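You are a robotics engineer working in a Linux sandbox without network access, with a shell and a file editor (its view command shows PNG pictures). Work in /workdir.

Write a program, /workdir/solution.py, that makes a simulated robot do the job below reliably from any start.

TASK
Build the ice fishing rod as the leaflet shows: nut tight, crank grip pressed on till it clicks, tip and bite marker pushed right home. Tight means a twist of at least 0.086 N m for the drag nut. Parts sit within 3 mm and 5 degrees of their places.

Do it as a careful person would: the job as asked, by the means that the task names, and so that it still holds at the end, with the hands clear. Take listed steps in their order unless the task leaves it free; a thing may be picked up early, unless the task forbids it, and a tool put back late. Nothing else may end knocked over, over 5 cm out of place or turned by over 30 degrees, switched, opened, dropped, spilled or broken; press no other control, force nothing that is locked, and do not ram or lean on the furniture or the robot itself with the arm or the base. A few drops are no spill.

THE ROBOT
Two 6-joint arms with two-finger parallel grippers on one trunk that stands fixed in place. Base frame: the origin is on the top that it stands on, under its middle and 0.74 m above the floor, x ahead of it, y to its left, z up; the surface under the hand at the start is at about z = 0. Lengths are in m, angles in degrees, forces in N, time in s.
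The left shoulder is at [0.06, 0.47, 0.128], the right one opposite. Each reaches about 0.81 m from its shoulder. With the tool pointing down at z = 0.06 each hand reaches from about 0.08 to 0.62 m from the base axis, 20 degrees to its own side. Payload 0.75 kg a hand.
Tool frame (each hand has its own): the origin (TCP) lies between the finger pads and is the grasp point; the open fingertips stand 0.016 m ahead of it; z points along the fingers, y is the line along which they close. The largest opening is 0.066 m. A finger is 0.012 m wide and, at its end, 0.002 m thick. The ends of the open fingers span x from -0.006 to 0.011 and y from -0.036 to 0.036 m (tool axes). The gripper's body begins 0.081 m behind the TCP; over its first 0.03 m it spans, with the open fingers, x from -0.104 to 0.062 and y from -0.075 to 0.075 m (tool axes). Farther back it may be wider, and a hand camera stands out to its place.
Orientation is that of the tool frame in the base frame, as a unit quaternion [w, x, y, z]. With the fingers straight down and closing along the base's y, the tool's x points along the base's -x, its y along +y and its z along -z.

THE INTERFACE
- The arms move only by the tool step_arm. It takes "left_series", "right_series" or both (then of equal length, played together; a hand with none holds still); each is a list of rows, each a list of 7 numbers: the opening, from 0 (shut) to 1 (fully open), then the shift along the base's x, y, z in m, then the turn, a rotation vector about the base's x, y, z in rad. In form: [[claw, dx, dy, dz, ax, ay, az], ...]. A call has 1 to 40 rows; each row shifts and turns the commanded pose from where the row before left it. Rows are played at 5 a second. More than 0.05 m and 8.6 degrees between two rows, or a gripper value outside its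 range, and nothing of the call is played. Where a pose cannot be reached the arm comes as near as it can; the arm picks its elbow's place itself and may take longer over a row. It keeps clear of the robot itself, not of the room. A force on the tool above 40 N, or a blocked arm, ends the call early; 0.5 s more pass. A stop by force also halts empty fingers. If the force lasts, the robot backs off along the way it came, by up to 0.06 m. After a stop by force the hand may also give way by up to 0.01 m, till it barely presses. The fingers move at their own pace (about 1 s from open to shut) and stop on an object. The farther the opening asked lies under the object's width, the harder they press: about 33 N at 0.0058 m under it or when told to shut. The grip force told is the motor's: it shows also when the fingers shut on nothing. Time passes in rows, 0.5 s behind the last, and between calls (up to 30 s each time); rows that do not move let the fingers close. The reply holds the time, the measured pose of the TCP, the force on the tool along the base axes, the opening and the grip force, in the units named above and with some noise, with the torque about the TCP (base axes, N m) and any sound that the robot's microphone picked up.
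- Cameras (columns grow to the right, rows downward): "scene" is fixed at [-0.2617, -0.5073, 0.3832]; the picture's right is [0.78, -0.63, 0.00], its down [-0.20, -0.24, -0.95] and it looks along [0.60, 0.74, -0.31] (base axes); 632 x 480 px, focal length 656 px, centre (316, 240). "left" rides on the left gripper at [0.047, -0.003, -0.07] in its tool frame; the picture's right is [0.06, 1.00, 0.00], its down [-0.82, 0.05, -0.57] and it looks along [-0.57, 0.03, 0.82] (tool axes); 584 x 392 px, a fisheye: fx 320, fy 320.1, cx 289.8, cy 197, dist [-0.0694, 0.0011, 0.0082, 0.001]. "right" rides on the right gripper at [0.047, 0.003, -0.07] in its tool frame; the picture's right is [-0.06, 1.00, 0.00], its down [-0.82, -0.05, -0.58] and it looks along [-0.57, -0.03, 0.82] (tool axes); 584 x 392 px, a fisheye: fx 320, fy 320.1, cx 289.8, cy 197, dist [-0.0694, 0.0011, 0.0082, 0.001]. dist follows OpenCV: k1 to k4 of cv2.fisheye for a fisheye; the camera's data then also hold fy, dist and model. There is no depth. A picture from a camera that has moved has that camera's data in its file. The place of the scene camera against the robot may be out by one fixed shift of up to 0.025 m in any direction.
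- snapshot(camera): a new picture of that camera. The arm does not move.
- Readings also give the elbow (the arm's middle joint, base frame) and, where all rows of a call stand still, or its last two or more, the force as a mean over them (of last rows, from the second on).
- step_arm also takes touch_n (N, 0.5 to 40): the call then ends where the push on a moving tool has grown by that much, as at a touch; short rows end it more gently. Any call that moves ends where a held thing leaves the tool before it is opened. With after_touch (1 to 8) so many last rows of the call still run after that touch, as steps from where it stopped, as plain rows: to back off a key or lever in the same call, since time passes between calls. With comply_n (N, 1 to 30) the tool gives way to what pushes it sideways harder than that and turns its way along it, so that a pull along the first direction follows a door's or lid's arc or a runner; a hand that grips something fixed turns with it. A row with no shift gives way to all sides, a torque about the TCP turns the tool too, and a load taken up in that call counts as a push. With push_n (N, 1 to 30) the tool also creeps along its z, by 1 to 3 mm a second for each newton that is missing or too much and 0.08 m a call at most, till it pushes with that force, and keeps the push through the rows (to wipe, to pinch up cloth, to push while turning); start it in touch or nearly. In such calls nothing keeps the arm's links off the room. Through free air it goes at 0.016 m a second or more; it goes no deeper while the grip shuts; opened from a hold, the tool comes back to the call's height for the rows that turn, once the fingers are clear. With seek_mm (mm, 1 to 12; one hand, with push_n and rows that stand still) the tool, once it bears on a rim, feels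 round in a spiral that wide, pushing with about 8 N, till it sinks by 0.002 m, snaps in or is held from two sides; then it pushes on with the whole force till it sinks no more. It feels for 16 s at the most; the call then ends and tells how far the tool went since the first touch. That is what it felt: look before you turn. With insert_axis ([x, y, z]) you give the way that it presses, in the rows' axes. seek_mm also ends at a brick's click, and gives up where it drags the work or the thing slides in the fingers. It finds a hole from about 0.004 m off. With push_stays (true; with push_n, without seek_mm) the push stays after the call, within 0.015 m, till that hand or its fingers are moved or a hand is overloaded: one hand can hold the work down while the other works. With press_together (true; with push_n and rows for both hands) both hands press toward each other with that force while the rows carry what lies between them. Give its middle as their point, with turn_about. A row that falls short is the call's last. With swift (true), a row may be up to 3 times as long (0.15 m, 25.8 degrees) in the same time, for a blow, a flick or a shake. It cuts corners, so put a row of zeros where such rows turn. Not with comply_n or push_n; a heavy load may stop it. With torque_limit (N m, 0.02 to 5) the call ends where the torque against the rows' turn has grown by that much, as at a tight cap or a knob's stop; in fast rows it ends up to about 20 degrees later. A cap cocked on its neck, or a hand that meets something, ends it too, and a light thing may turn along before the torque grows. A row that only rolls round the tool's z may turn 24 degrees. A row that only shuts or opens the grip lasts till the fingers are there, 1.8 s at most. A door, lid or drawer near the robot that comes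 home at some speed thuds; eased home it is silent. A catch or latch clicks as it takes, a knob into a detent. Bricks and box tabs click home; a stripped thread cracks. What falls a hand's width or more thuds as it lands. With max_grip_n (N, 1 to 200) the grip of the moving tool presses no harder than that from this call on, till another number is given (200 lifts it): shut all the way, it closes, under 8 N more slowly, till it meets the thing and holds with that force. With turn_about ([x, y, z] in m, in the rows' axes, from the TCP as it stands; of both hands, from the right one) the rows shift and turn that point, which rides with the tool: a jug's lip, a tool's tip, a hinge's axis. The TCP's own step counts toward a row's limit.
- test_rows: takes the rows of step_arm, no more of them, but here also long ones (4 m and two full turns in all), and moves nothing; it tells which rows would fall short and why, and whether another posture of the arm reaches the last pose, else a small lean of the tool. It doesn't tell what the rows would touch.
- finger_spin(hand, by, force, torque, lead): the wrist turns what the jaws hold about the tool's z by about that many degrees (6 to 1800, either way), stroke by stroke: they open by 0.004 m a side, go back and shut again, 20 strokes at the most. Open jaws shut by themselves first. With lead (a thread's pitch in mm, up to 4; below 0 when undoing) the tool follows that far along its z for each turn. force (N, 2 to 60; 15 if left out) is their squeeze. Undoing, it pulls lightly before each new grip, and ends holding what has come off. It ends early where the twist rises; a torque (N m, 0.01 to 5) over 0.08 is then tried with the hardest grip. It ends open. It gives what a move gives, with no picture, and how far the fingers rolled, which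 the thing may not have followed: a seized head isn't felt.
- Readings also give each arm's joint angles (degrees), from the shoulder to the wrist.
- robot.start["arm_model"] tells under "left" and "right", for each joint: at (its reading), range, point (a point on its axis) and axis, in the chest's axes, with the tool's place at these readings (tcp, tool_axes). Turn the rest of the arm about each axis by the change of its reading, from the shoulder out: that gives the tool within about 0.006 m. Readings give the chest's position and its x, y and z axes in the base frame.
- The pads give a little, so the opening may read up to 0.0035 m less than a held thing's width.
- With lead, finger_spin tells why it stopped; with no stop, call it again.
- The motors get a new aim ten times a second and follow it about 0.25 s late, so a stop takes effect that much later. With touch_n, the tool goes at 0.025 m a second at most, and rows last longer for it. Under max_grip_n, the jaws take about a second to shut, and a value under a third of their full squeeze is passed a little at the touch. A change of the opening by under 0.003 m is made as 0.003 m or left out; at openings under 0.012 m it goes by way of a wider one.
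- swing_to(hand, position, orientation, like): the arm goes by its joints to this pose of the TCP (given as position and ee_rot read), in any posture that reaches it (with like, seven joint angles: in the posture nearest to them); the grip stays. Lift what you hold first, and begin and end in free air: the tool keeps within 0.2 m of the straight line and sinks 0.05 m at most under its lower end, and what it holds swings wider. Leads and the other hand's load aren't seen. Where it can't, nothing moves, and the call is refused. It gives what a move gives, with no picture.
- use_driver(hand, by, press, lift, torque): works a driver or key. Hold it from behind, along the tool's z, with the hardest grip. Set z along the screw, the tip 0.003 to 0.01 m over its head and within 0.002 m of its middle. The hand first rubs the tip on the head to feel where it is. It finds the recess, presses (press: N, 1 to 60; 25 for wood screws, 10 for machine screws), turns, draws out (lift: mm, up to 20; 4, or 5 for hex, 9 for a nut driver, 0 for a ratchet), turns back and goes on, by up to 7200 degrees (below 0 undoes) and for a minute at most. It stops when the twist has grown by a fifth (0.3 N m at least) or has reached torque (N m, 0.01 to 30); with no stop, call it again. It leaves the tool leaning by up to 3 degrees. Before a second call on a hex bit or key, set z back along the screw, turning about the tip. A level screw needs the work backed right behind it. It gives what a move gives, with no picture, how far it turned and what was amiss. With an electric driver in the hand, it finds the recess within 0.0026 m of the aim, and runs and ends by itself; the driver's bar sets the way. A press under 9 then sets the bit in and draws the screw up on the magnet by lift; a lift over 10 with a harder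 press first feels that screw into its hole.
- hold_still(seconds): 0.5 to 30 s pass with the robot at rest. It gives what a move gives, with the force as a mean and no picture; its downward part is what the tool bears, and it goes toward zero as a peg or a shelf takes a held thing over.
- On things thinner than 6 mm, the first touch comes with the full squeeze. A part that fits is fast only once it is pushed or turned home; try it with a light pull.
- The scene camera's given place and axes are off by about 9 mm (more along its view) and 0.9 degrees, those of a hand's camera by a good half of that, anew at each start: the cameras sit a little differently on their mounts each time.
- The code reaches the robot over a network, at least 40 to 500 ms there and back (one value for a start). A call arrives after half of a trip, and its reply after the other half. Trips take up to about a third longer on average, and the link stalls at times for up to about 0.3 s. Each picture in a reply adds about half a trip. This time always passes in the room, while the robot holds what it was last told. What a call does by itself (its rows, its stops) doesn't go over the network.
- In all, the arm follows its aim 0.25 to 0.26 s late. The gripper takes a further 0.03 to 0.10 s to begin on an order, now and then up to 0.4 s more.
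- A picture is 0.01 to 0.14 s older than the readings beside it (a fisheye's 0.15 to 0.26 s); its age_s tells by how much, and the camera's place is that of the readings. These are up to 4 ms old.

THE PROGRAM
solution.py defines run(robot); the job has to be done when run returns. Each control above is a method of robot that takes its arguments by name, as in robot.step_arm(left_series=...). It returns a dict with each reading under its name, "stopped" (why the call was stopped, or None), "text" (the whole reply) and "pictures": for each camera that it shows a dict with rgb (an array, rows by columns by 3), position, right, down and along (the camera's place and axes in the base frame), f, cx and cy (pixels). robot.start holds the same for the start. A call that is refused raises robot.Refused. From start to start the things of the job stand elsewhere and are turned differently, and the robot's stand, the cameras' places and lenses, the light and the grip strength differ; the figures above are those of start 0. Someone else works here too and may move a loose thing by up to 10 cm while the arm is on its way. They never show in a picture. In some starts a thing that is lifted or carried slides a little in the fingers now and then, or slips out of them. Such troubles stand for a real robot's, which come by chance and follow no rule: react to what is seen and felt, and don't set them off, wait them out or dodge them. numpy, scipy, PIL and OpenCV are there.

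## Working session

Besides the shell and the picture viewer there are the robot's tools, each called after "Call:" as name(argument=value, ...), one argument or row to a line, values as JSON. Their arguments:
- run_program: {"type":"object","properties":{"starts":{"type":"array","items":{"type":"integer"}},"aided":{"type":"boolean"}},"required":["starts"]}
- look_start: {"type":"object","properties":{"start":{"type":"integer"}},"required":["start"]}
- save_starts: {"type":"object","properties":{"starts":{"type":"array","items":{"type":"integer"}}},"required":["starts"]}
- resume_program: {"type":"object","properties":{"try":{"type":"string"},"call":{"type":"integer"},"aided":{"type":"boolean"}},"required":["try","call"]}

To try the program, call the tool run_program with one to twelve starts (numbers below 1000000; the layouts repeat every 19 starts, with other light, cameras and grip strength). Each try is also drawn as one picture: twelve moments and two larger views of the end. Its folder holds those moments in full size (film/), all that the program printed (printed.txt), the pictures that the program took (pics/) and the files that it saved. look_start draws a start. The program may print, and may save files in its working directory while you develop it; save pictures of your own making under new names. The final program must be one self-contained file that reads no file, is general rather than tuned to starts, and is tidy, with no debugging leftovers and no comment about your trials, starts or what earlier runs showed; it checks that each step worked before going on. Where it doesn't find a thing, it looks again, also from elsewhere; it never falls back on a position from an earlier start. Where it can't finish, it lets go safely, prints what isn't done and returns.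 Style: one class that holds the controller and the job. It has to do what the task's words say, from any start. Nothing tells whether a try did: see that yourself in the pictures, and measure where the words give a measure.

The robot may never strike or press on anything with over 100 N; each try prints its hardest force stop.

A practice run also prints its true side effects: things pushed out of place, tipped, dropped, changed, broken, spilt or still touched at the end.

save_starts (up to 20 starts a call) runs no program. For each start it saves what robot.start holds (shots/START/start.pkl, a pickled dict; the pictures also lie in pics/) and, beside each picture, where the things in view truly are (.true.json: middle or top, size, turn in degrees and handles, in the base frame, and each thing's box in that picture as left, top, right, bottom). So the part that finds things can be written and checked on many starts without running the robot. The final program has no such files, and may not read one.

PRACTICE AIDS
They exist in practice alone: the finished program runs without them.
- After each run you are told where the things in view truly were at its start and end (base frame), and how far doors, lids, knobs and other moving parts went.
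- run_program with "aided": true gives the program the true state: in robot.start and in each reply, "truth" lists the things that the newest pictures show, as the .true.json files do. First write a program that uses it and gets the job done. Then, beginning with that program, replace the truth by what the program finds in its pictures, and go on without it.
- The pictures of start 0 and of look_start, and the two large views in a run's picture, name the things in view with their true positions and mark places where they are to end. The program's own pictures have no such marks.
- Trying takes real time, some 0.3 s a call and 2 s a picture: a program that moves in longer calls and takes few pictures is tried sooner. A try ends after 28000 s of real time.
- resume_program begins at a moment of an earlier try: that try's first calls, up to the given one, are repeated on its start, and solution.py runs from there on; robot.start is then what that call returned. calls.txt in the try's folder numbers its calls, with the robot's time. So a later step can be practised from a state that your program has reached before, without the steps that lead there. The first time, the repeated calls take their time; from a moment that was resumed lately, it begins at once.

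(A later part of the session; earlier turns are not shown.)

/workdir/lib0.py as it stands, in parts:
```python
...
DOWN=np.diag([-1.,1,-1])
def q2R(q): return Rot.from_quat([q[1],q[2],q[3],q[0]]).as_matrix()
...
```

```bash
cd /workdir; cat > an2.py <<'E'
import pickle,sys
from lib0 import *
from scipy.optimize import least_squares
L1,L2,L3=.3059,.3,.1997
def Rz(a): c,s=np.cos(a),np.sin(a); return np.array([[c,-s,0],[s,c,0],[0,0,1]])
def Ry(a): c,s=np.cos(a),np.sin(a); return np.array([[c,0,s],[0,1,0],[-s,0,c]])
S=np.array([0.06,0.47,0.128])
def ik(p,R):
    w=p-L3*R[:,2]-S; a1=np.arctan2(w[1],w[0]); d=np.linalg.norm(w)
    a3=np.arccos((d*d-L1*L1-L2*L2)/(2*L1*L2)); a2=np.arctan2(np.hypot(w[0],w[1]),w[2])-np.arctan2(L2*np.sin(a3),L1+L2*np.cos(a3))
    M=(Rz(a1)@Ry(a2+a3)).T@R
    return np.array([a1,a2,a3,np.arctan2(M[1,2],M[0,2]),np.arccos(M[2,2]),np.arctan2(M[2,1],-M[2,0])])
def tau(q,F,M):
    R1=Rz(q[0]); E=L1*R1@Ry(q[1])[:,2]; R3=R1@Ry(q[1]+q[2]); W=E+L2*R3[:,2]; y=R1[:,1]
    R4=R3@Rz(q[3]); R5=R4@Ry(q[4])
    return np.array([np.cross(W,F)[2],np.cross(W,F)@y,np.cross(W-E,F)@y,M@R3[:,2],M@R4[:,1],M@R5[:,2]])
for run in sys.argv[1:]:
    L=pickle.load(open(run+'/log.pkl','rb')); E=[e for e in L['log'] if e['h']=='left']
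    QM=np.array([ik(np.array(e['r']['left_position']),q2R(e['r']['left_ee_rot'])) for e in E])
    T=np.array([tau(q,np.array(e['r']['left_force']),np.array(e['r']['left_torque'])) for q,e in zip(QM,E)])
    w=np.array([4. if e['tag']=='rand' else 1 for e in E])[:,None]
    def res(x,full=False):
        dR=Rot.from_rotvec(x[3:6]/57.3).as_matrix()
        QC=np.array([ik(e['p']+x[:3]/1000,e['R']@dR) for e in E])
        D=np.degrees(QC-QM)
        r=(D+T*x[6:12]-x[12:18])
        return (D,r) if full else np.r_[(r*w).ravel(),x[12:18]*0.1]
    o=least_squares(res,np.r_[np.zeros(6),np.ones(6)*.5,np.zeros(6)])
    D,r=res(o.x,True)
    print(o.x[:3].round(1),o.x[3:6].round(2),'Kp',(57.3/o.x[6:12]).round(),'b',o.x[12:].round(2))
    R0=q2R(L['start']['left_ee_rot']); print('DOWN offset',np.degrees(Rot.from_matrix(R0.T@DOWN).as_rotvec()).round(2))
    for sl in (slice(0,145),slice(145,290),slice(290,None)): print(r[sl].mean(0).round(2),r[sl].std(0).round(2))
    ja=np.array([e['r']['left_joint angles'] for e in E])[:,[0,1,3,4,5,6]]
    dd=np.degrees(QM)*[-1,1,1,1,1,-1]-ja; print('vs readings',dd.mean(0).round(2),dd.std(0).round(2))
    for i in range(290,len(E),2): print(i,D[i].round(2),r[i].round(2),np.degrees(QM[i]-QM[i-1]).round(0))
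E
python3 an2.py runs/004_start0 runs/004_start1
```

```text
[-2.5  2.1  7.4] [ 0.52 -0.76  0.24] Kp [129. 120. 207.  51.  82.  15.] b [-0.12 -0.89 -0.16  0.18  0.26 -0.01]
DOWN offset [ 0.57 -0.46  0.  ]
[-0.06 -0.35  0.14 -0.11 -0.05 -0.1 ] [0.12 0.21 0.18 0.1  0.16 0.17]
[ 0.02 -0.    0.05  0.12 -0.05  0.02] [0.12 0.17 0.16 0.12 0.15 0.22]
[ 0.01  0.11 -0.06 -0.    0.03  0.03] [0.27 0.24 0.33 0.16 0.21 0.36]
vs readings [  0.01  11.22 -11.21  -0.09  -0.04   0.05] [0.04 0.04 0.06 3.94 0.07 0.07]
290 [-0.53 -0.63 -0.8   0.35  0.64  0.  ] [-0.32 -0.29 -0.07  0.13  0.22 -0.13] [-40.  24. -34.   4.  20. -12.]
292 [-0.47  0.01 -1.52  0.4   1.02  0.24] [-0.25 -0.1  -0.9   0.18  0.61 -0.02] [-10.  33. -49.   5.  29.  32.]
294 [ 0.18 -1.05 -0.88 -0.12  0.59 -0.22] [ 0.17  0.33 -0.03 -0.16  0.13 -0.01] [  5.  -0. -12.  -2.  10. -45.]
296 [ 0.05 -2.41  0.73  0.14  0.59  0.5 ] [ 0.03 -0.27  0.52  0.01  0.12  0.43] [  8. -19.  12.  -2.   8.  30.]
298 [ 0.11 -1.72  0.42 -0.21  0.34  0.43] [ 0.1   0.41  0.16 -0.34 -0.14  0.4 ] [ 10. -23.  23. -18.  -2.  53.]
300 [-0.03  0.05 -0.95  0.31  0.57  0.23] [ 0.08  0.34 -0.11  0.01  0.12  0.04] [ 1.  7. -6. -0. 10. 14.]
302 [-0.12  0.19 -0.96  0.04  0.6  -0.5 ] [-0.12  0.57 -0.15 -0.09  0.11 -0.25] [  5.   2.  -5.  -1.   4. -13.]
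304 [ 0.08 -2.12  0.43  0.14 -0.01  0.23] [ 0.17 -0.08  0.1  -0.06 -0.08  0.36] [ -7. -14.  20.   6.  -5. -35.]
306 [-0.9  -1.61  0.05  0.64  0.34 -0.84] [-0.77 -0.03 -0.35  0.42  0.27 -0.9 ] [-15. -24.  16.   3.  -8. -14.]
308 [-0.11 -1.81  0.53 -0.13 -0.16  0.62] [ 0.13  0.23  0.17 -0.22 -0.24  0.52] [ -7.  -8.   6. -17.  -4.  28.]
310 [-0.36 -2.1   0.25  0.43  0.08 -0.27] [-0.08 -0.07  0.01  0.19 -0.11 -0.07] [-14.  -6.   8.  14. -10. -46.]
312 [ 0.39 -2.15  0.26  0.09  0.75  0.16] [0.43 0.18 0.08 0.03 0.26 0.38] [ 5. -7. 10. -2.  2. -1.]
314 [-0.28 -2.05  0.74  0.17  0.08 -0.2 ] [ 0.05 -0.13  0.46 -0.05 -0.07 -0.09] [ -5. -14.  24.  14.  -2. -22.]
316 [ 0.29  0.04 -1.26 -0.    0.61  0.75] [ 0.37  0.1  -0.49 -0.07  0.14  0.78] [ 14.  11. -25.  -6.   8.  51.]
318 [-0.28  0.17 -1.14  0.04  0.05 -0.63] [-0.12  0.21 -0.46 -0.07  0.01 -0.48] [  1.  13. -11.  -4. -11. -40.]
[-0.9  1.1 10.3] [ 0.24 -1.   -0.02] Kp [188. 117. 211.  39.  89.  17.] b [-0.02 -0.71 -0.66  0.06  0.53 -0.01]
DOWN offset [ 0.23 -0.69 -0.11]
[ 0.02 -0.41  0.1  -0.06  0.01 -0.07] [0.11 0.23 0.23 0.1  0.19 0.19]
[-0.02 -0.    0.02  0.09  0.04  0.08] [0.13 0.21 0.2  0.13 0.15 0.23]
[ 0.    0.13 -0.04 -0.01 -0.02 -0.  ] [0.28 0.33 0.43 0.14 0.35 0.3 ]
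vs readings [  0.    11.23 -11.2    0.83  -0.05   0.07] [0.04 0.05 0.06 3.86 0.07 0.06]
290 [-0.7   0.21 -1.43  0.19  0.68 -0.25] [-0.59  0.29 -0.09  0.28 -0.05 -0.36] [-39.  24. -34.   3.  20. -11.]
292 [-0.22  0.12 -2.    0.4   1.11  0.13] [-0.14 -0.03 -0.73  0.19  0.36  0.06] [-10.  33. -49.   4.  29.  33.]
294 [ 0.23 -0.2  -1.99 -0.25  1.   -0.31] [ 0.15  0.69 -0.66 -0.11  0.24 -0.27] [  5.   0. -13.  -2.  11. -45.]
296 [ 0.18 -1.47 -0.83 -0.14  1.19  0.06] [ 0.09  0.49 -0.53 -0.14  0.43  0.04] [  8. -19.  13.  -2.   7.  30.]
298 [ 0.3  -1.6  -0.2  -0.21  0.95  0.48] [ 0.2   0.43  0.09 -0.12  0.18  0.5 ] [ 10. -22.  23. -18.  -2.  52.]
300 [ 0.36  0.16 -1.47  0.23  1.02  0.65] [ 0.4   0.32 -0.06  0.03  0.25  0.38] [ 1.  7. -6. -1. 10. 14.]
302 [ 0.29  0.3  -1.37 -0.06  0.6  -0.28] [ 0.29  0.48  0.01  0.03 -0.18 -0.12] [  5.   2.  -4.  -1.   4. -13.]
304 [-0.31 -1.94 -0.05  0.36  0.26 -0.55] [-0.23 -0.04  0.06  0.16 -0.05 -0.39] [ -7. -13.  20.   5.  -6. -35.]
306 [-0.18 -1.7  -0.08  0.22  0.19  0.06] [-0.14 -0.22  0.09  0.1  -0.11  0.06] [-15. -24.  15.   3.  -7. -15.]
308 [-0.01 -1.36  0.05 -0.43 -0.32  0.54] [ 0.03  0.6   0.14 -0.37 -0.62  0.51] [ -7.  -8.   6. -17.  -3.  28.]
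310 [-0.37 -1.98 -0.32  0.18  0.58 -0.46] [-0.28 -0.13 -0.28  0.01  0.32 -0.53] [-15.  -6.   8.  14. -10. -46.]
312 [ 0.3  -2.74  0.8  -0.33  0.29 -0.17] [ 0.21 -0.52  1.05 -0.21 -0.5   0.16] [ 5. -6.  9. -2.  2. -1.]
314 [-0.6  -1.66 -0.19  0.18  0.58 -0.71] [-0.63  0.14 -0.07  0.02  0.21 -0.68] [ -5. -15.  25.  14.  -3. -22.]
316 [ 0.41  0.2  -1.89 -0.21  0.93  0.5 ] [ 0.35  0.31 -0.51 -0.11  0.16  0.45] [ 14.  11. -25.  -6.   7.  51.]
318 [ 0.1   0.33 -1.32 -0.04  0.15 -0.28] [ 0.21  0.11 -0.13  0.02 -0.29 -0.14] [  1.  12. -11.  -4. -11. -40.]
```

```bash
cd /workdir; cat > src/arm0.py <<'E'
import pickle
from types import SimpleNamespace as Record
import numpy as np
from scipy.spatial.transform import Rotation
np.set_printoptions(suppress=True,linewidth=200)
DEG = np.pi / 180
DOWN = np.diag([-1.0, 1.0, -1.0])
UPPER_ARM, FOREARM, WRIST_TO_TCP = 0.3059, 0.3, 0.1997
JOINT_LOW = np.array([-170, -88, 14, -170, 14, -170]) * DEG
JOINT_HIGH = np.array([170, 78, 160, 170, 122, 170]) * DEG
FULL_OPENING = 0.066
def turn(vector): return Rotation.from_rotvec(vector).as_matrix()
def turn_vector(matrix): return Rotation.from_matrix(matrix).as_rotvec()
def rot_x(a):
    c, s = np.cos(a), np.sin(a); return np.array([[1, 0, 0], [0, c, -s], [0, s, c]])
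def rot_y(a):
    c, s = np.cos(a), np.sin(a); return np.array([[c, 0, s], [0, 1, 0], [-s, 0, c]])
def rot_z(a):
    c, s = np.cos(a), np.sin(a); return np.array([[c, -s, 0], [s, c, 0], [0, 0, 1]])
def pose(R=np.eye(3), p=(0, 0, 0)):
    T = np.eye(4); T[:3, :3], T[:3, 3] = R, p; return T
def forward(shoulder, q):
    upper = rot_z(q[0]) @ rot_y(q[1]); fore = upper @ rot_y(q[2])
    R = fore @ rot_z(q[3]) @ rot_y(q[4]) @ rot_z(q[5])
    return pose(R, shoulder + UPPER_ARM * upper[:, 2] + FOREARM * fore[:, 2] + WRIST_TO_TCP * R[:, 2])
def inverse(shoulder, T):
    w = T[:3, 3] - WRIST_TO_TCP * T[:3, 2] - shoulder
    bend = np.arccos(np.clip((w @ w - UPPER_ARM ** 2 - FOREARM ** 2) / (2 * UPPER_ARM * FOREARM), -1, 1))
    lift = np.arctan2(np.hypot(w[0], w[1]), w[2]) - np.arctan2(FOREARM * np.sin(bend), UPPER_ARM + FOREARM * np.cos(bend))
    swing = np.arctan2(w[1], w[0])
    M = (rot_z(swing) @ rot_y(lift + bend)).T @ T[:3, :3]
    return np.array([swing, lift, bend, np.arctan2(M[1, 2], M[0, 2]), np.arccos(np.clip(M[2, 2], -1, 1)), np.arctan2(M[2, 1], -M[2, 0])])
def reachable(q): return bool(np.all(q > JOINT_LOW) and np.all(q < JOINT_HIGH))
class A:
    def __init__(self, robot):
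        self.robot = robot; self.arms = {}; self.n=0; self.calls=0
        for name in ('left', 'right'):
            arm = Record(name=name, shoulder=np.array(robot.start['chest position']) + robot.start['arm_model'][name]['point'][1], grip=1.0)
            self.arms[name] = arm
        self.read(robot.start)
        for arm in self.arms.values():
            arm.aim = pose(DOWN, arm.read[:3, 3])
            arm.lead = inverse(arm.shoulder, arm.aim) - arm.q
            arm.play = np.zeros((6, 2)); arm.play[:,0]=arm.lead
            arm.play_cov = np.tile(np.diag([0.3 * DEG, 0.1 * DEG]) ** 2, (6, 1, 1))
    def read(self, reply):
        self.reply = reply
        for arm in self.arms.values():
            w, x, y, z = reply[arm.name + '_ee_rot']
            arm.read = pose(Rotation.from_quat([x, y, z, w]).as_matrix(), reply[arm.name + '_position'])
            arm.q = inverse(arm.shoulder, arm.read)
            arm.width = reply[arm.name + '_width']; arm.force = np.array(reply[arm.name + '_force'])
    def friction(self, q):
        reach = UPPER_ARM * np.sin(q[1]) + FOREARM * np.sin(q[1] + q[2])
        return np.array([0.17, 0.28 + 1.85 * reach, 0.5, 0.1, 0.24, 0.2]) * DEG
    def play_rows(self, arm, aims, **options):
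        rows, at = [], arm.aim
        for aim in aims:
            shift, rot = aim[:3, 3] - at[:3, 3], turn_vector(aim[:3, :3] @ at[:3, :3].T)
            n = int(max(np.linalg.norm(shift) / 0.048, np.linalg.norm(rot) / (8.4 * DEG))) + 1
            rows += [[arm.grip, *(shift / n).tolist(), *(rot / n).tolist()]] * n
            at = aim
        for k in range(0, len(rows), 40):
            self.read(self.robot.step_arm(**{arm.name + '_series': rows[k:k + 40]}, **options)); self.calls+=1
            extra=[l for l in self.reply['text'].split('\n') if not l.startswith(('t:','left_','right_','chest','left joints','right joints'))]
            if extra or self.reply['stopped']: print('!!',self.reply['stopped'],extra)
        arm.aim = at
        arm.lead = inverse(arm.shoulder, at) - arm.q
    def follow(self, arm, path, **options):
        aims, last, lead, way = [], arm.q, arm.lead.copy(), np.zeros(6)
        for q in path:
            moving = np.abs(q - last) > 0.025 * DEG
            way = np.where(moving, np.sign(q - last), way)
            lead = np.where(way != 0, arm.play[:, 0] + way * (self.friction(q) + arm.play[:, 1]), lead)
            aims.append(forward(arm.shoulder, q + lead)); last = np.where(moving, q, last)
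        start = arm.q
        self.play_rows(arm, aims, **options)
        travel = np.abs(arm.q - start)
        arm.play_cov[:, 0, 0] += (0.012 * travel[:3].max() + 0.03 * DEG) ** 2
        arm.play_cov[:, 1, 1] += (0.002 * travel[:3].max()) ** 2
        for j in np.flatnonzero(way):
            h = np.array([1, way[j]]); P = arm.play_cov[j]
            gain = P @ h / (h @ P @ h + (0.07 * DEG + 0.005 * travel[j]) ** 2)
            arm.play[j] += gain * (arm.lead[j] - way[j] * self.friction(arm.q)[j] - h @ arm.play[j])
            arm.play_cov[j] = P - np.outer(gain, h @ P)
    def line(self, arm, start, goal, step=0.03):
        q0, q1 = inverse(arm.shoulder, start), inverse(arm.shoulder, goal)
        n = int(max(np.linalg.norm(goal[:3, 3] - start[:3, 3]) / step, np.abs(q1 - q0).max() / (8 * DEG))) + 1
        path = []
        for s in np.arange(1, n + 1) / n:
            T = forward(arm.shoulder, q0 + s * (q1 - q0))
            T[:3, 3] = start[:3, 3] + s * (goal[:3, 3] - start[:3, 3])
            q = inverse(arm.shoulder, T)
            path.append(q if reachable(q) else q0 + s * (q1 - q0))
        return path
    def error(self, arm, goal):
        return goal[:3, 3] - arm.read[:3, 3], turn_vector(goal[:3, :3] @ arm.read[:3, :3].T)
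    def move(self, arm, goal, tol=None, step=0.03, verbose=False):
        self.follow(arm, self.line(arm, arm.read, goal, step))
        for k in range(8):
            shift, rot = self.error(arm, goal)
            if verbose: print('   ',k,(shift*1000).round(1),(rot/DEG).round(2))
            if tol is None or (np.hypot(*shift[:2]) < tol and abs(shift[2]) < 3 * tol and np.linalg.norm(rot) < 0.6 * DEG): return k
            if np.linalg.norm(rot) < 0.5 * DEG:
                J = np.array([forward(arm.shoulder, arm.q + 1e-4 * e)[:3, 3] - forward(arm.shoulder, arm.q)[:3, 3] for e in np.eye(6)[:3]]).T / 1e-4
                self.follow(arm, [arm.q + np.r_[np.linalg.solve(J, shift), 0, 0, 0]])
            else:
                self.follow(arm, [inverse(arm.shoulder, goal)])
        return 8
    def jaws(self, arm, width, **o):
        arm.grip = float(np.clip(width / FULL_OPENING, 0, 1)); self.play_rows(arm, [arm.aim], **o)
    def snap(self, arm, tag=''):
        self.read(self.robot.hold_still(seconds=0.5))
        r=self.robot.snapshot(camera=arm.name); r['last']=self.reply; r['tag']=tag
        pickle.dump(r,open(f'snap{self.n:03d}_{arm.name}{tag}.pkl','wb')); self.n+=1
        return r
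E
cat src/arm0.py > solution.py; cat >> solution.py <<'E'
def run(robot):
    a=A(robot); L,R=a.arms['left'],a.arms['right']
    rng=np.random.default_rng(0)
    a.move(R,pose(DOWN,[0.25,-0.3,0.2]))
    its=[]
    for k in range(14):
        T=pose(rot_z(rng.uniform(-70,10)*DEG)@DOWN,np.array([0.28,0.15,0.12])+rng.uniform(-1,1,3)*[0.08,0.12,0.02])
        print('big',T[:3,3].round(3)); its.append(a.move(L,T,0.0004,verbose=True))
        for m in range(2):
            T=T.copy(); T[:3,3]+=rng.normal(0,0.002,3); print('small'); its.append(a.move(L,T,0.0004,verbose=True))
        T=T.copy(); T[2,3]-=0.02; print('down'); its.append(a.move(L,T,0.0004,step=0.005,verbose=True))
    print(np.array(its).reshape(-1,4), (L.play/DEG).round(2))
    a.move(L,pose(DOWN,[0.25,0.32,0.12])); a.move(R,pose(DOWN,[0.25,-0.35,0.1]))
    for arm in (L,R):
        for w in (0.066,0.05,0.033,0.016,0.0):
            a.jaws(arm,w); r=a.snap(arm,'fing'); print(w,arm.width)
E
```

```text
(no output)
```

Call:
run_program(
  starts=[2],
)

```text
start 2: the program ran to its end; ended at 315 s after 351 calls; force stops 0; side effects: none; picture: runs/006_start2/film.png
truly, at the start (base frame, m): rod handle middle [0.177, 0.248, 0.02], turned -58.0 degrees; cork washer middle [0.359, 0.381, 0.02], turned -91.0 degrees; red line spool middle [0.127, 0.008, 0.012], turned 159.0 degrees; brass washer middle [0.358, 0.326, 0.019], turned -91.0 degrees; yellow rod tip middle [0.338, -0.002, 0.02], turned -70.0 degrees; bite marker middle [0.293, -0.007, 0.02], turned -70.0 degrees; drag nut middle [0.388, 0.452, 0.015], turned 111.0 degrees; crank grip middle [0.311, 0.487, 0.006], turned 168.0 degrees; ice fishing lure middle [0.58, -0.4, 0.006], turned -88.0 degrees; parts board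 middle [0.359, 0.396, 0.012], turned -91.0 degrees; ice fishing lure middle [0.62, -0.32, 0.006], turned -101.0 degrees; cloudberry jar middle [0.63, -0.72, 0.053], turned -127.0 degrees; woolly hat middle [0.57, 0.648, 0.093], turned -75.0 degrees; leaflet middle [0.558, 0.168, 0.133], turned -99.0 degrees
truly, at the end (base frame, m): rod handle middle [0.177, 0.248, 0.02], turned -58.0 degrees; cork washer middle [0.359, 0.381, 0.02], turned -91.0 degrees; red line spool middle [0.127, 0.008, 0.012], turned 159.0 degrees; brass washer middle [0.358, 0.326, 0.019], turned -91.0 degrees; yellow rod tip middle [0.338, -0.002, 0.02], turned -70.0 degrees; bite marker middle [0.293, -0.007, 0.02], turned -70.0 degrees; drag nut middle [0.388, 0.452, 0.015], turned 111.0 degrees; crank grip middle [0.311, 0.487, 0.006], turned 168.0 degrees; parts board middle [0.359, 0.396, 0.012], turned -91.0 degrees; leaflet middle [0.558, 0.168, 0.133], turned -99.0 degrees; tip rest middle [0.312, 0.004, 0.011], turned -70.0 degrees; ice fishing lure middle [0.58, -0.4, 0.006], turned -88.0 degrees; ice fishing lure middle [0.62, -0.32, 0.006], turned -101.0 degrees
.2 -0.3] [-0.09  0.24  0.28]
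    1 [-0.6 -0.5 -0.3] [-0.22  0.14  0.28]
    2 [-0.1 -0.2  0.2] [-0.34  0.04  0.4 ]
down
    0 [ 0.5 -0.5 -0.3] [-0.46  0.05 -0.17]
    1 [-0.4  2.4 -0.5] [-0.01 -0.11 -0.06]
    2 [ 0.3  0.6 -0.3] [ 0.1  -0.13 -0.29]
    3 [-0.  -1.3 -0.3] [-0.01 -0.11 -0.53]
    4 [ 0.8  0.8 -0.1] [0.   0.   0.17]
    5 [-0.1  0.7 -0.8] [0.25 0.2  0.17]
    6 [ 0.7 -1.   0.9] [0.   0.   0.28]
    7 [-0.9  0.9 -0. ] [0.25 0.2  0.28]
big [0.29  0.092 0.11 ]
    0 [ 1.7 -3.3  3.7] [-0.32 -0.36  0.29]
    1 [-0.5  0.5  1.7] [-0.33 -0.25 -0.05]
    2 [0.4 0.7 1.1] [-0.56 -0.15 -0.05]
    3 [ 0.6  0.  -0.9] [-0.01  0.11 -0.05]
    4 [-0.9  1.9  0.3] [ 0.44  0.37 -0.05]
    5 [-0.7  1.5 -1.3] [0.34 0.14 0.06]
    6 [-0.1 -0.9 -0.6] [-0.11 -0.12  0.06]
    7 [0.8 0.4 0.8] [-0.22 -0.13 -0.05]
small
    0 [-1.1 -1.7  2.8] [ 0.11  0.01 -0.05]
    1 [ 0.7  0.6 -1.5] [ 0.9   0.29 -0.05]
    2 [0.9 0.9 0.9] [-0.11 -0.12 -0.05]
    3 [-0.1  0.1  0.9] [-0.35  0.09 -0.17]
small
    0 [ 0.2 -0.4  1.4] [-0.23 -0.01 -0.28]
    1 [-2.2  3.2 -3.8] [ 0.66  0.39 -0.17]
    2 [-0.1 -0.2 -0.5] [0.23 0.01 0.06]
down
    0 [ 1.3 -1.6  0.4] [-0.21 -0.24  0.06]
    1 [-1.6  1.6  0.7] [ 0.11  0.12 -0.28]
    2 [-1.1 -0.6 -0.7] [-0.01  0.23 -0.05]
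    3 [ 0.3 -1.8  1.2] [-0.24  0.1  -0.17]
    4 [-0.1 -0.5  1.4] [-0.13  0.22 -0.17]
    5 [ 0.1  0.5 -2.9] [0.31 0.48 0.18]
    6 [ 0.1 -0.2 -0. ] [-0.23 -0.01  0.06]
big [0.246 0.129 0.133]
    0 [-1.6 -0.9 -1.3] [ 0.34 -0.07 -0.34]
    1 [ 3.2 -0.2  2.4] [-0.19 -0.31  0.49]
    2 [-0.9 -0.   0.7] [-0.14 -0.09 -0.2 ]
    3 [ 0.8 -0.2  0.8] [-0.42  0.21  0.13]
    4 [ 1.1 -1.5 -0.6] [-0.29  0.3  -0.09]
    5 [-1.6  0.6 -1.6] [-0.06  0.25 -0.09]
    6 [-1.2 -0.4  1.5] [-0.58  0.01 -0.2 ]
    7 [-0.2  1.2  0. ] [0.05 0.22 0.13]
small
    0 [ 0.1  1.  -0.3] [0.02 0.11 0.24]
    1 [ 0.7 -0.2 -0.4] [ 0.    0.   -0.34]
    2 [ 0.8 -0.   0.4] [-0.05 -0.22 -0.34]
    3 [-0.1  0.2  0.4] [-0.05 -0.22 -0.2 ]
small
    0 [-0.1  0.3  0.2] [-0.22  0.05  0.02]
down
    0 [ 0.8 -1.2  0.2] [-0.09  0.14  0.24]
    1 [-1.3  1.   0.3] [0.25 0.06 0.24]
    2 [0.1 0.  0.4] [ 0.34 -0.07  0.24]
[[8 4 8 8]
 [3 0 5 6]
 [4 8 4 8]
 [5 4 1 5]
 [5 4 3 6]
 [4 8 0 8]
 [4 7 5 2]
 [7 0 3 4]
 [1 5 7 8]
 [8 8 2 5]
 [8 1 8 3]
 [2 3 2 8]
 [8 3 2 6]
 [8 3 0 2]] [[ 0.16  0.02]
 [-0.74  0.05]
 [-0.09 -0.05]
 [-0.27  0.09]
 [-0.56  0.03]
 [ 0.26  0.08]]
0.066 0.066
0.05 0.0499
0.033 0.0329
0.016 0.0161
0.0 0.0
0.066 0.066
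0.05 0.0499
0.033 0.0329
0.016 0.0161
0.0 0.0
```

```bash
cd /workdir/runs/006_start2; tail -150 printed.txt
```

```text
    1 [ 1.  -1.2  0.5] [-0.03 -0.25 -0.17]
    2 [-0.6  0.2 -0.1] [ 0.03 -0.16 -0.17]
    3 [-0.1  0.4 -1. ] [ 0.19 -0.13 -0.17]
    4 [-0.3 -1.6 -0.2] [ 0.12 -0.22 -0.17]
    5 [-2.  -0.6  0.8] [ 0.12 -0.22 -0.17]
    6 [-1.8 -0.1 -0.3] [ 0.22 -0.29  0.08]
    7 [-1.8 -0.1 -0.4] [ 0.22 -0.29  0.08]
small
    0 [0.3 1.6 0.5] [ 0.03 -0.16  0.24]
    1 [-0.6 -0.2  0.4] [ 0.09 -0.06  0.08]
    2 [ 1.   0.3 -0.6] [ 0.06  0.09 -0.01]
    3 [-0.4 -1.   0.3] [ 0.16  0.03 -0.01]
    4 [-0.5 -1.   0.7] [ 0.    0.   -0.01]
    5 [ 0.5  0.4 -0.9] [0.13 0.19 0.24]
    6 [ 0.4  0.6 -0.5] [0.13 0.19 0.24]
    7 [-0.1  1.3  1. ] [-0.09  0.06  0.08]
small
    0 [0.1 1.  0.8] [0.06 0.09 0.08]
    1 [-0.2  0.5  1.5] [ 0.    0.   -0.17]
    2 [-0.3  0.2  0.6] [ 0.03  0.25 -0.17]
down
    0 [-0.8 -1.7 -1.3] [ 0.    0.   -0.17]
    1 [-0.9  1.3  1. ] [-0.06 -0.09  0.24]
    2 [-2.5  0.3 -1.2] [0.06 0.09 0.4 ]
    3 [-1.  -0.1 -1.4] [0.06 0.09 0.4 ]
    4 [-0.6 -0.1  0.9] [-0.06 -0.09  0.4 ]
    5 [-0.1  0.4  0.4] [0.16 0.03 0.49]
big [0.348 0.094 0.122]
    0 [ 0.9 -1.6  4.3] [-0.58 -0.2   0.57]
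    1 [ 1.   0.1 -1. ] [-0.22  0.13 -0.35]
    2 [-0.4  0.1 -0.2] [-0.35 -0.1  -0.23]
    3 [ 1.4 -0.   1.5] [-0.47 -0.21 -0.23]
    4 [0.5 1.  1.6] [-0.12 -0.11  0.22]
    5 [-0.8  0.1  0.7] [0.   0.   0.22]
    6 [-0.4  0.7 -0.8] [0.12 0.11 0.22]
    7 [ 0.3  1.3 -1.2] [0.13 0.22 0.22]
small
    0 [ 0.2 -0.6  1.9] [-0.11  0.01  0.11]
    1 [-0.1 -0.2 -1. ] [0.13 0.22 0.11]
small
    0 [ 2.1 -0.6  1. ] [-0.01 -0.11  0.11]
    1 [ 1.2 -0.6  0.8] [ 0.1  -0.35 -0.  ]
    2 [-1.2 -0.3  0.1] [ 0.33 -0.25 -0.23]
    3 [-0.2 -1.  -0.7] [ 0.1  -0.35 -0.23]
    4 [0.6 0.3 0.1] [ 0.1  -0.35 -0.  ]
    5 [-0.   0.9  0. ] [ 0.1  -0.35 -0.  ]
    6 [-0.8 -0.8 -0.8] [ 0.1  -0.35 -0.35]
    7 [ 0.5  0.4 -0.7] [-0.01 -0.11 -0.  ]
down
    0 [-1.5  0.6  0.7] [ 0.34 -0.02 -0.  ]
    1 [-0.2  0.6 -0.1] [0.46 0.09 0.11]
    2 [-0.1  0.7 -1. ] [0.46 0.09 0.11]
    3 [0.2 0.1 0.5] [ 0.34 -0.02  0.11]
big [0.203 0.212 0.121]
    0 [ 0.1  1.4 -5. ] [0.28 0.43 0.17]
    1 [-0.   0.6 -1.2] [ 0.58  0.05 -0.29]
    2 [0.3 0.  0.3] [ 0.22 -0.14  0.05]
small
    0 [ 0.5 -0.  -0.5] [ 0.22 -0.14  0.28]
    1 [-1.5 -1.1 -0.1] [ 0.    0.   -0.17]
    2 [-1.  -0.4 -0.6] [0.   0.   0.17]
    3 [-0.2 -0.2 -0.1] [-0.13 -0.1   0.28]
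small
    0 [ 0.5  0.2 -0.3] [-0.09  0.24  0.28]
    1 [-0.6 -0.5 -0.3] [-0.22  0.14  0.28]
    2 [-0.1 -0.2  0.2] [-0.34  0.04  0.4 ]
down
    0 [ 0.5 -0.5 -0.3] [-0.46  0.05 -0.17]
    1 [-0.4  2.4 -0.5] [-0.01 -0.11 -0.06]
    2 [ 0.3  0.6 -0.3] [ 0.1  -0.13 -0.29]
    3 [-0.  -1.3 -0.3] [-0.01 -0.11 -0.53]
    4 [ 0.8  0.8 -0.1] [0.   0.   0.17]
    5 [-0.1  0.7 -0.8] [0.25 0.2  0.17]
    6 [ 0.7 -1.   0.9] [0.   0.   0.28]
    7 [-0.9  0.9 -0. ] [0.25 0.2  0.28]
big [0.29  0.092 0.11 ]
    0 [ 1.7 -3.3  3.7] [-0.32 -0.36  0.29]
    1 [-0.5  0.5  1.7] [-0.33 -0.25 -0.05]
    2 [0.4 0.7 1.1] [-0.56 -0.15 -0.05]
    3 [ 0.6  0.  -0.9] [-0.01  0.11 -0.05]
    4 [-0.9  1.9  0.3] [ 0.44  0.37 -0.05]
    5 [-0.7  1.5 -1.3] [0.34 0.14 0.06]
    6 [-0.1 -0.9 -0.6] [-0.11 -0.12  0.06]
    7 [0.8 0.4 0.8] [-0.22 -0.13 -0.05]
small
    0 [-1.1 -1.7  2.8] [ 0.11  0.01 -0.05]
    1 [ 0.7  0.6 -1.5] [ 0.9   0.29 -0.05]
    2 [0.9 0.9 0.9] [-0.11 -0.12 -0.05]
    3 [-0.1  0.1  0.9] [-0.35  0.09 -0.17]
small
    0 [ 0.2 -0.4  1.4] [-0.23 -0.01 -0.28]
    1 [-2.2  3.2 -3.8] [ 0.66  0.39 -0.17]
    2 [-0.1 -0.2 -0.5] [0.23 0.01 0.06]
down
    0 [ 1.3 -1.6  0.4] [-0.21 -0.24  0.06]
    1 [-1.6  1.6  0.7] [ 0.11  0.12 -0.28]
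    2 [-1.1 -0.6 -0.7] [-0.01  0.23 -0.05]
    3 [ 0.3 -1.8  1.2] [-0.24  0.1  -0.17]
    4 [-0.1 -0.5  1.4] [-0.13  0.22 -0.17]
    5 [ 0.1  0.5 -2.9] [0.31 0.48 0.18]
    6 [ 0.1 -0.2 -0. ] [-0.23 -0.01  0.06]
big [0.246 0.129 0.133]
    0 [-1.6 -0.9 -1.3] [ 0.34 -0.07 -0.34]
    1 [ 3.2 -0.2  2.4] [-0.19 -0.31  0.49]
    2 [-0.9 -0.   0.7] [-0.14 -0.09 -0.2 ]
    3 [ 0.8 -0.2  0.8] [-0.42  0.21  0.13]
    4 [ 1.1 -1.5 -0.6] [-0.29  0.3  -0.09]
    5 [-1.6  0.6 -1.6] [-0.06  0.25 -0.09]
    6 [-1.2 -0.4  1.5] [-0.58  0.01 -0.2 ]
    7 [-0.2  1.2  0. ] [0.05 0.22 0.13]
small
    0 [ 0.1  1.  -0.3] [0.02 0.11 0.24]
    1 [ 0.7 -0.2 -0.4] [ 0.    0.   -0.34]
    2 [ 0.8 -0.   0.4] [-0.05 -0.22 -0.34]
    3 [-0.1  0.2  0.4] [-0.05 -0.22 -0.2 ]
small
    0 [-0.1  0.3  0.2] [-0.22  0.05  0.02]
down
    0 [ 0.8 -1.2  0.2] [-0.09  0.14  0.24]
    1 [-1.3  1.   0.3] [0.25 0.06 0.24]
    2 [0.1 0.  0.4] [ 0.34 -0.07  0.24]
[[8 4 8 8]
 [3 0 5 6]
 [4 8 4 8]
 [5 4 1 5]
 [5 4 3 6]
 [4 8 0 8]
 [4 7 5 2]
 [7 0 3 4]
 [1 5 7 8]
 [8 8 2 5]
 [8 1 8 3]
 [2 3 2 8]
 [8 3 2 6]
 [8 3 0 2]] [[ 0.16  0.02]
 [-0.74  0.05]
 [-0.09 -0.05]
 [-0.27  0.09]
 [-0.56  0.03]
 [ 0.26  0.08]]
0.066 0.066
0.05 0.0499
0.033 0.0329
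0.016 0.0161
0.0 0.0
0.066 0.066
0.05 0.0499
0.033 0.0329
0.016 0.0161
0.0 0.0
```

```bash
cd /workdir; cat src/arm0.py > solution.py; cat >> solution.py <<'E'
def run(robot):
    a=A(robot); L,R=a.arms['left'],a.arms['right']
    a.move(L,pose(DOWN,[0.26,0.08,0.12]))
    a.move(L,pose(DOWN,[0.26,0.06,0.10]))
    qc=inverse(L.shoulder,L.aim); q0=L.q.copy(); qc0=qc.copy(); p0=L.read[:3,3].copy()
    def show(t): print(t,((qc-qc0)/DEG).round(2),'->',((L.q-q0)/DEG).round(2),((L.read[:3,3]-p0)*1000).round(1),L.force)
    for k in range(5):
        a.play_rows(L,[L.aim]); show('zero')
    for j,steps in ((0,[0.05]*14+[-0.05]*14+[0.15]),(2,[0.1]*14+[-0.1]*16+[0.5]),(4,[0.1]*10+[-0.1]*10+[0.25]),(1,[0.1]*6+[-0.5]*4+[-0.1]*8+[1.2])):
        for s in steps:
            qc[j]+=s*DEG; a.play_rows(L,[forward(L.shoulder,qc)]); show(f'j{j}')
    for k in range(6):
        qc[1]+=(0.8 if k%2==0 else -0.8)*DEG; a.play_rows(L,[forward(L.shoulder,qc)]); show('in')
E
```

```text
(no output)
```

Call:
run_program(
  starts=[2],
)

```text
start 2: the program ran to its end; ended at 95 s after 113 calls; force stops 0; side effects: none; picture: runs/007_start2/film.png
truly, at the start (base frame, m): rod handle middle [0.177, 0.248, 0.02], turned -58.0 degrees; cork washer middle [0.359, 0.381, 0.02], turned -91.0 degrees; red line spool middle [0.127, 0.008, 0.012], turned 159.0 degrees; brass washer middle [0.358, 0.326, 0.019], turned -91.0 degrees; yellow rod tip middle [0.338, -0.002, 0.02], turned -70.0 degrees; bite marker middle [0.293, -0.007, 0.02], turned -70.0 degrees; drag nut middle [0.388, 0.452, 0.015], turned 111.0 degrees; crank grip middle [0.311, 0.487, 0.006], turned 168.0 degrees; ice fishing lure middle [0.58, -0.4, 0.006], turned -88.0 degrees; parts board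 middle [0.359, 0.396, 0.012], turned -91.0 degrees; ice fishing lure middle [0.62, -0.32, 0.006], turned -101.0 degrees; cloudberry jar middle [0.63, -0.72, 0.053], turned -127.0 degrees; woolly hat middle [0.57, 0.648, 0.093], turned -75.0 degrees; leaflet middle [0.558, 0.168, 0.133], turned -99.0 degrees
truly, at the end (base frame, m): rod handle middle [0.177, 0.248, 0.02], turned -58.0 degrees; cork washer middle [0.359, 0.381, 0.02], turned -91.0 degrees; red line spool middle [0.127, 0.008, 0.012], turned 159.0 degrees; brass washer middle [0.358, 0.326, 0.019], turned -91.0 degrees; yellow rod tip middle [0.338, -0.002, 0.02], turned -70.0 degrees; bite marker middle [0.293, -0.007, 0.02], turned -70.0 degrees; drag nut middle [0.388, 0.452, 0.015], turned 111.0 degrees; crank grip middle [0.311, 0.487, 0.006], turned 168.0 degrees; tip rest middle [0.312, 0.004, 0.011], turned -70.0 degrees; ice fishing lure middle [0.58, -0.4, 0.006], turned -88.0 degrees; leaflet middle [0.558, 0.168, 0.133], turned -99.0 degrees; ice fishing lure middle [0.62, -0.32, 0.006], turned -101.0 degrees; parts board middle [0.359, 0.396, 0.012], turned -91.0 degrees; cloudberry jar middle [0.63, -0.72, 0.053], turned -127.0 degrees
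 0.  ] -> [ 0.02  0.55 -0.39 -0.06 -0.   -0.08] [ 0.7 -1.5 -2.4] [-6.3 12.  -0.8]
j1 [0.15 0.5  0.3  0.   0.25 0.  ] -> [-0.02  0.83 -0.48 -0.01  0.16 -0.14] [ 0.4 -1.3 -4.2] [-7.5 14.9 -3.8]
j1 [0.15 0.6  0.3  0.   0.25 0.  ] -> [-0.02  0.83 -0.47 -0.01  0.15 -0.14] [ 0.4 -1.3 -4.3] [-5.3 10.9 -1.4]
j1 [0.15 0.1  0.3  0.   0.25 0.  ] -> [-0.04  0.86 -0.58 -0.06  0.38 -0.14] [ 0.  -1.2 -4. ] [-6.7 12.6 -3.7]
j1 [ 0.15 -0.4   0.3   0.    0.25  0.  ] -> [-0.03  0.87 -0.6  -0.06  0.4  -0.13] [ 0.1 -1.2 -3.9] [-2.3  3.5 -1.9]
j1 [ 0.15 -0.9   0.3   0.    0.25  0.  ] -> [-0.03  0.88 -0.63 -0.06  0.41 -0.13] [ 0.1 -1.3 -3.9] [ 1.1 -2.1 -2.8]
j1 [ 0.15 -1.4   0.3   0.    0.25  0.  ] -> [-0.01  0.84 -0.56 -0.11  0.28 -0.09] [ 0.2 -1.4 -3.9] [ 1.8 -3.9 -4.5]
j1 [ 0.15 -1.5   0.3   0.    0.25  0.  ] -> [-0.02  0.71 -0.54 -0.16  0.03 -0.09] [ 0.3 -2.3 -3. ] [  7.4 -16.6   0.2]
j1 [ 0.15 -1.6   0.3   0.    0.25  0.  ] -> [-0.02  0.71 -0.54 -0.16  0.03 -0.09] [ 0.3 -2.3 -3. ] [ 3.7 -6.7 -5.2]
j1 [ 0.15 -1.7   0.3   0.    0.25  0.  ] -> [-0.05  0.76 -0.61 -0.11  0.16 -0.13] [ 0.2 -2.2 -3. ] [ 1.9 -5.6 -6.8]
j1 [ 0.15 -1.8   0.3   0.    0.25  0.  ] -> [-0.05  0.76 -0.61 -0.11  0.16 -0.13] [ 0.2 -2.2 -3. ] [ 2.1 -4.4 -6.3]
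j1 [ 0.15 -1.9   0.3   0.    0.25  0.  ] -> [-0.05  0.66 -0.51 -0.11  0.16 -0.14] [ 0.  -1.8 -2.7] [ 1.6 -3.8 -6.7]
j1 [ 0.15 -2.    0.3   0.    0.25  0.  ] -> [ 0.03  0.63 -0.47 -0.22  0.19 -0.03] [ 0.1 -1.4 -2.7] [ 1.2 -4.7 -4.9]
j1 [ 0.15 -2.1   0.3   0.    0.25  0.  ] -> [ 0.03  0.48 -0.46 -0.16  0.19 -0.04] [ 0.3 -1.4 -1.5] [ 1.9 -3.1 -7.6]
j1 [ 0.15 -2.2   0.3   0.    0.25  0.  ] -> [ 0.08  0.43 -0.47 -0.27  0.29  0.04] [ 0.2 -1.1 -1.1] [-0.6  0.3 -7. ]
j1 [ 0.15 -1.    0.3   0.    0.25  0.  ] -> [ 0.05  0.39 -0.5  -0.21  0.21 -0.  ] [ 0.4 -1.5 -0.6] [ 3.  -8.   1.7]
in [ 0.15 -0.2   0.3   0.    0.25  0.  ] -> [ 0.02  0.45 -0.59 -0.06  0.3  -0.08] [ 0.7 -1.5 -0.6] [0.3 0.9 0. ]
in [ 0.15 -1.    0.3   0.    0.25  0.  ] -> [ 0.    0.37 -0.47 -0.11  0.15 -0.08] [ 0.4 -1.6 -0.6] [ 1.7 -5.   0.1]
in [ 0.15 -0.2   0.3   0.    0.25  0.  ] -> [ 0.05  0.39 -0.5  -0.27  0.11  0.01] [ 0.4 -1.9 -0.6] [-5.4 10.6 -2.2]
in [ 0.15 -1.    0.3   0.    0.25  0.  ] -> [ 0.01  0.4  -0.51 -0.11  0.16  0.04] [ 0.5 -1.7 -0.6] [ 0.8  0.2 -2. ]
in [ 0.15 -0.2   0.3   0.    0.25  0.  ] -> [-0.01  0.37 -0.45 -0.21 -0.08  0.05] [ 0.3 -2.4 -0.7] [-0.9  1.7  0.8]
in [ 0.15 -1.    0.3   0.    0.25  0.  ] -> [-0.02  0.4  -0.5  -0.16  0.05  0.02] [ 0.3 -2.2 -0.7] [ 1.3 -3.3 -0.6]
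```

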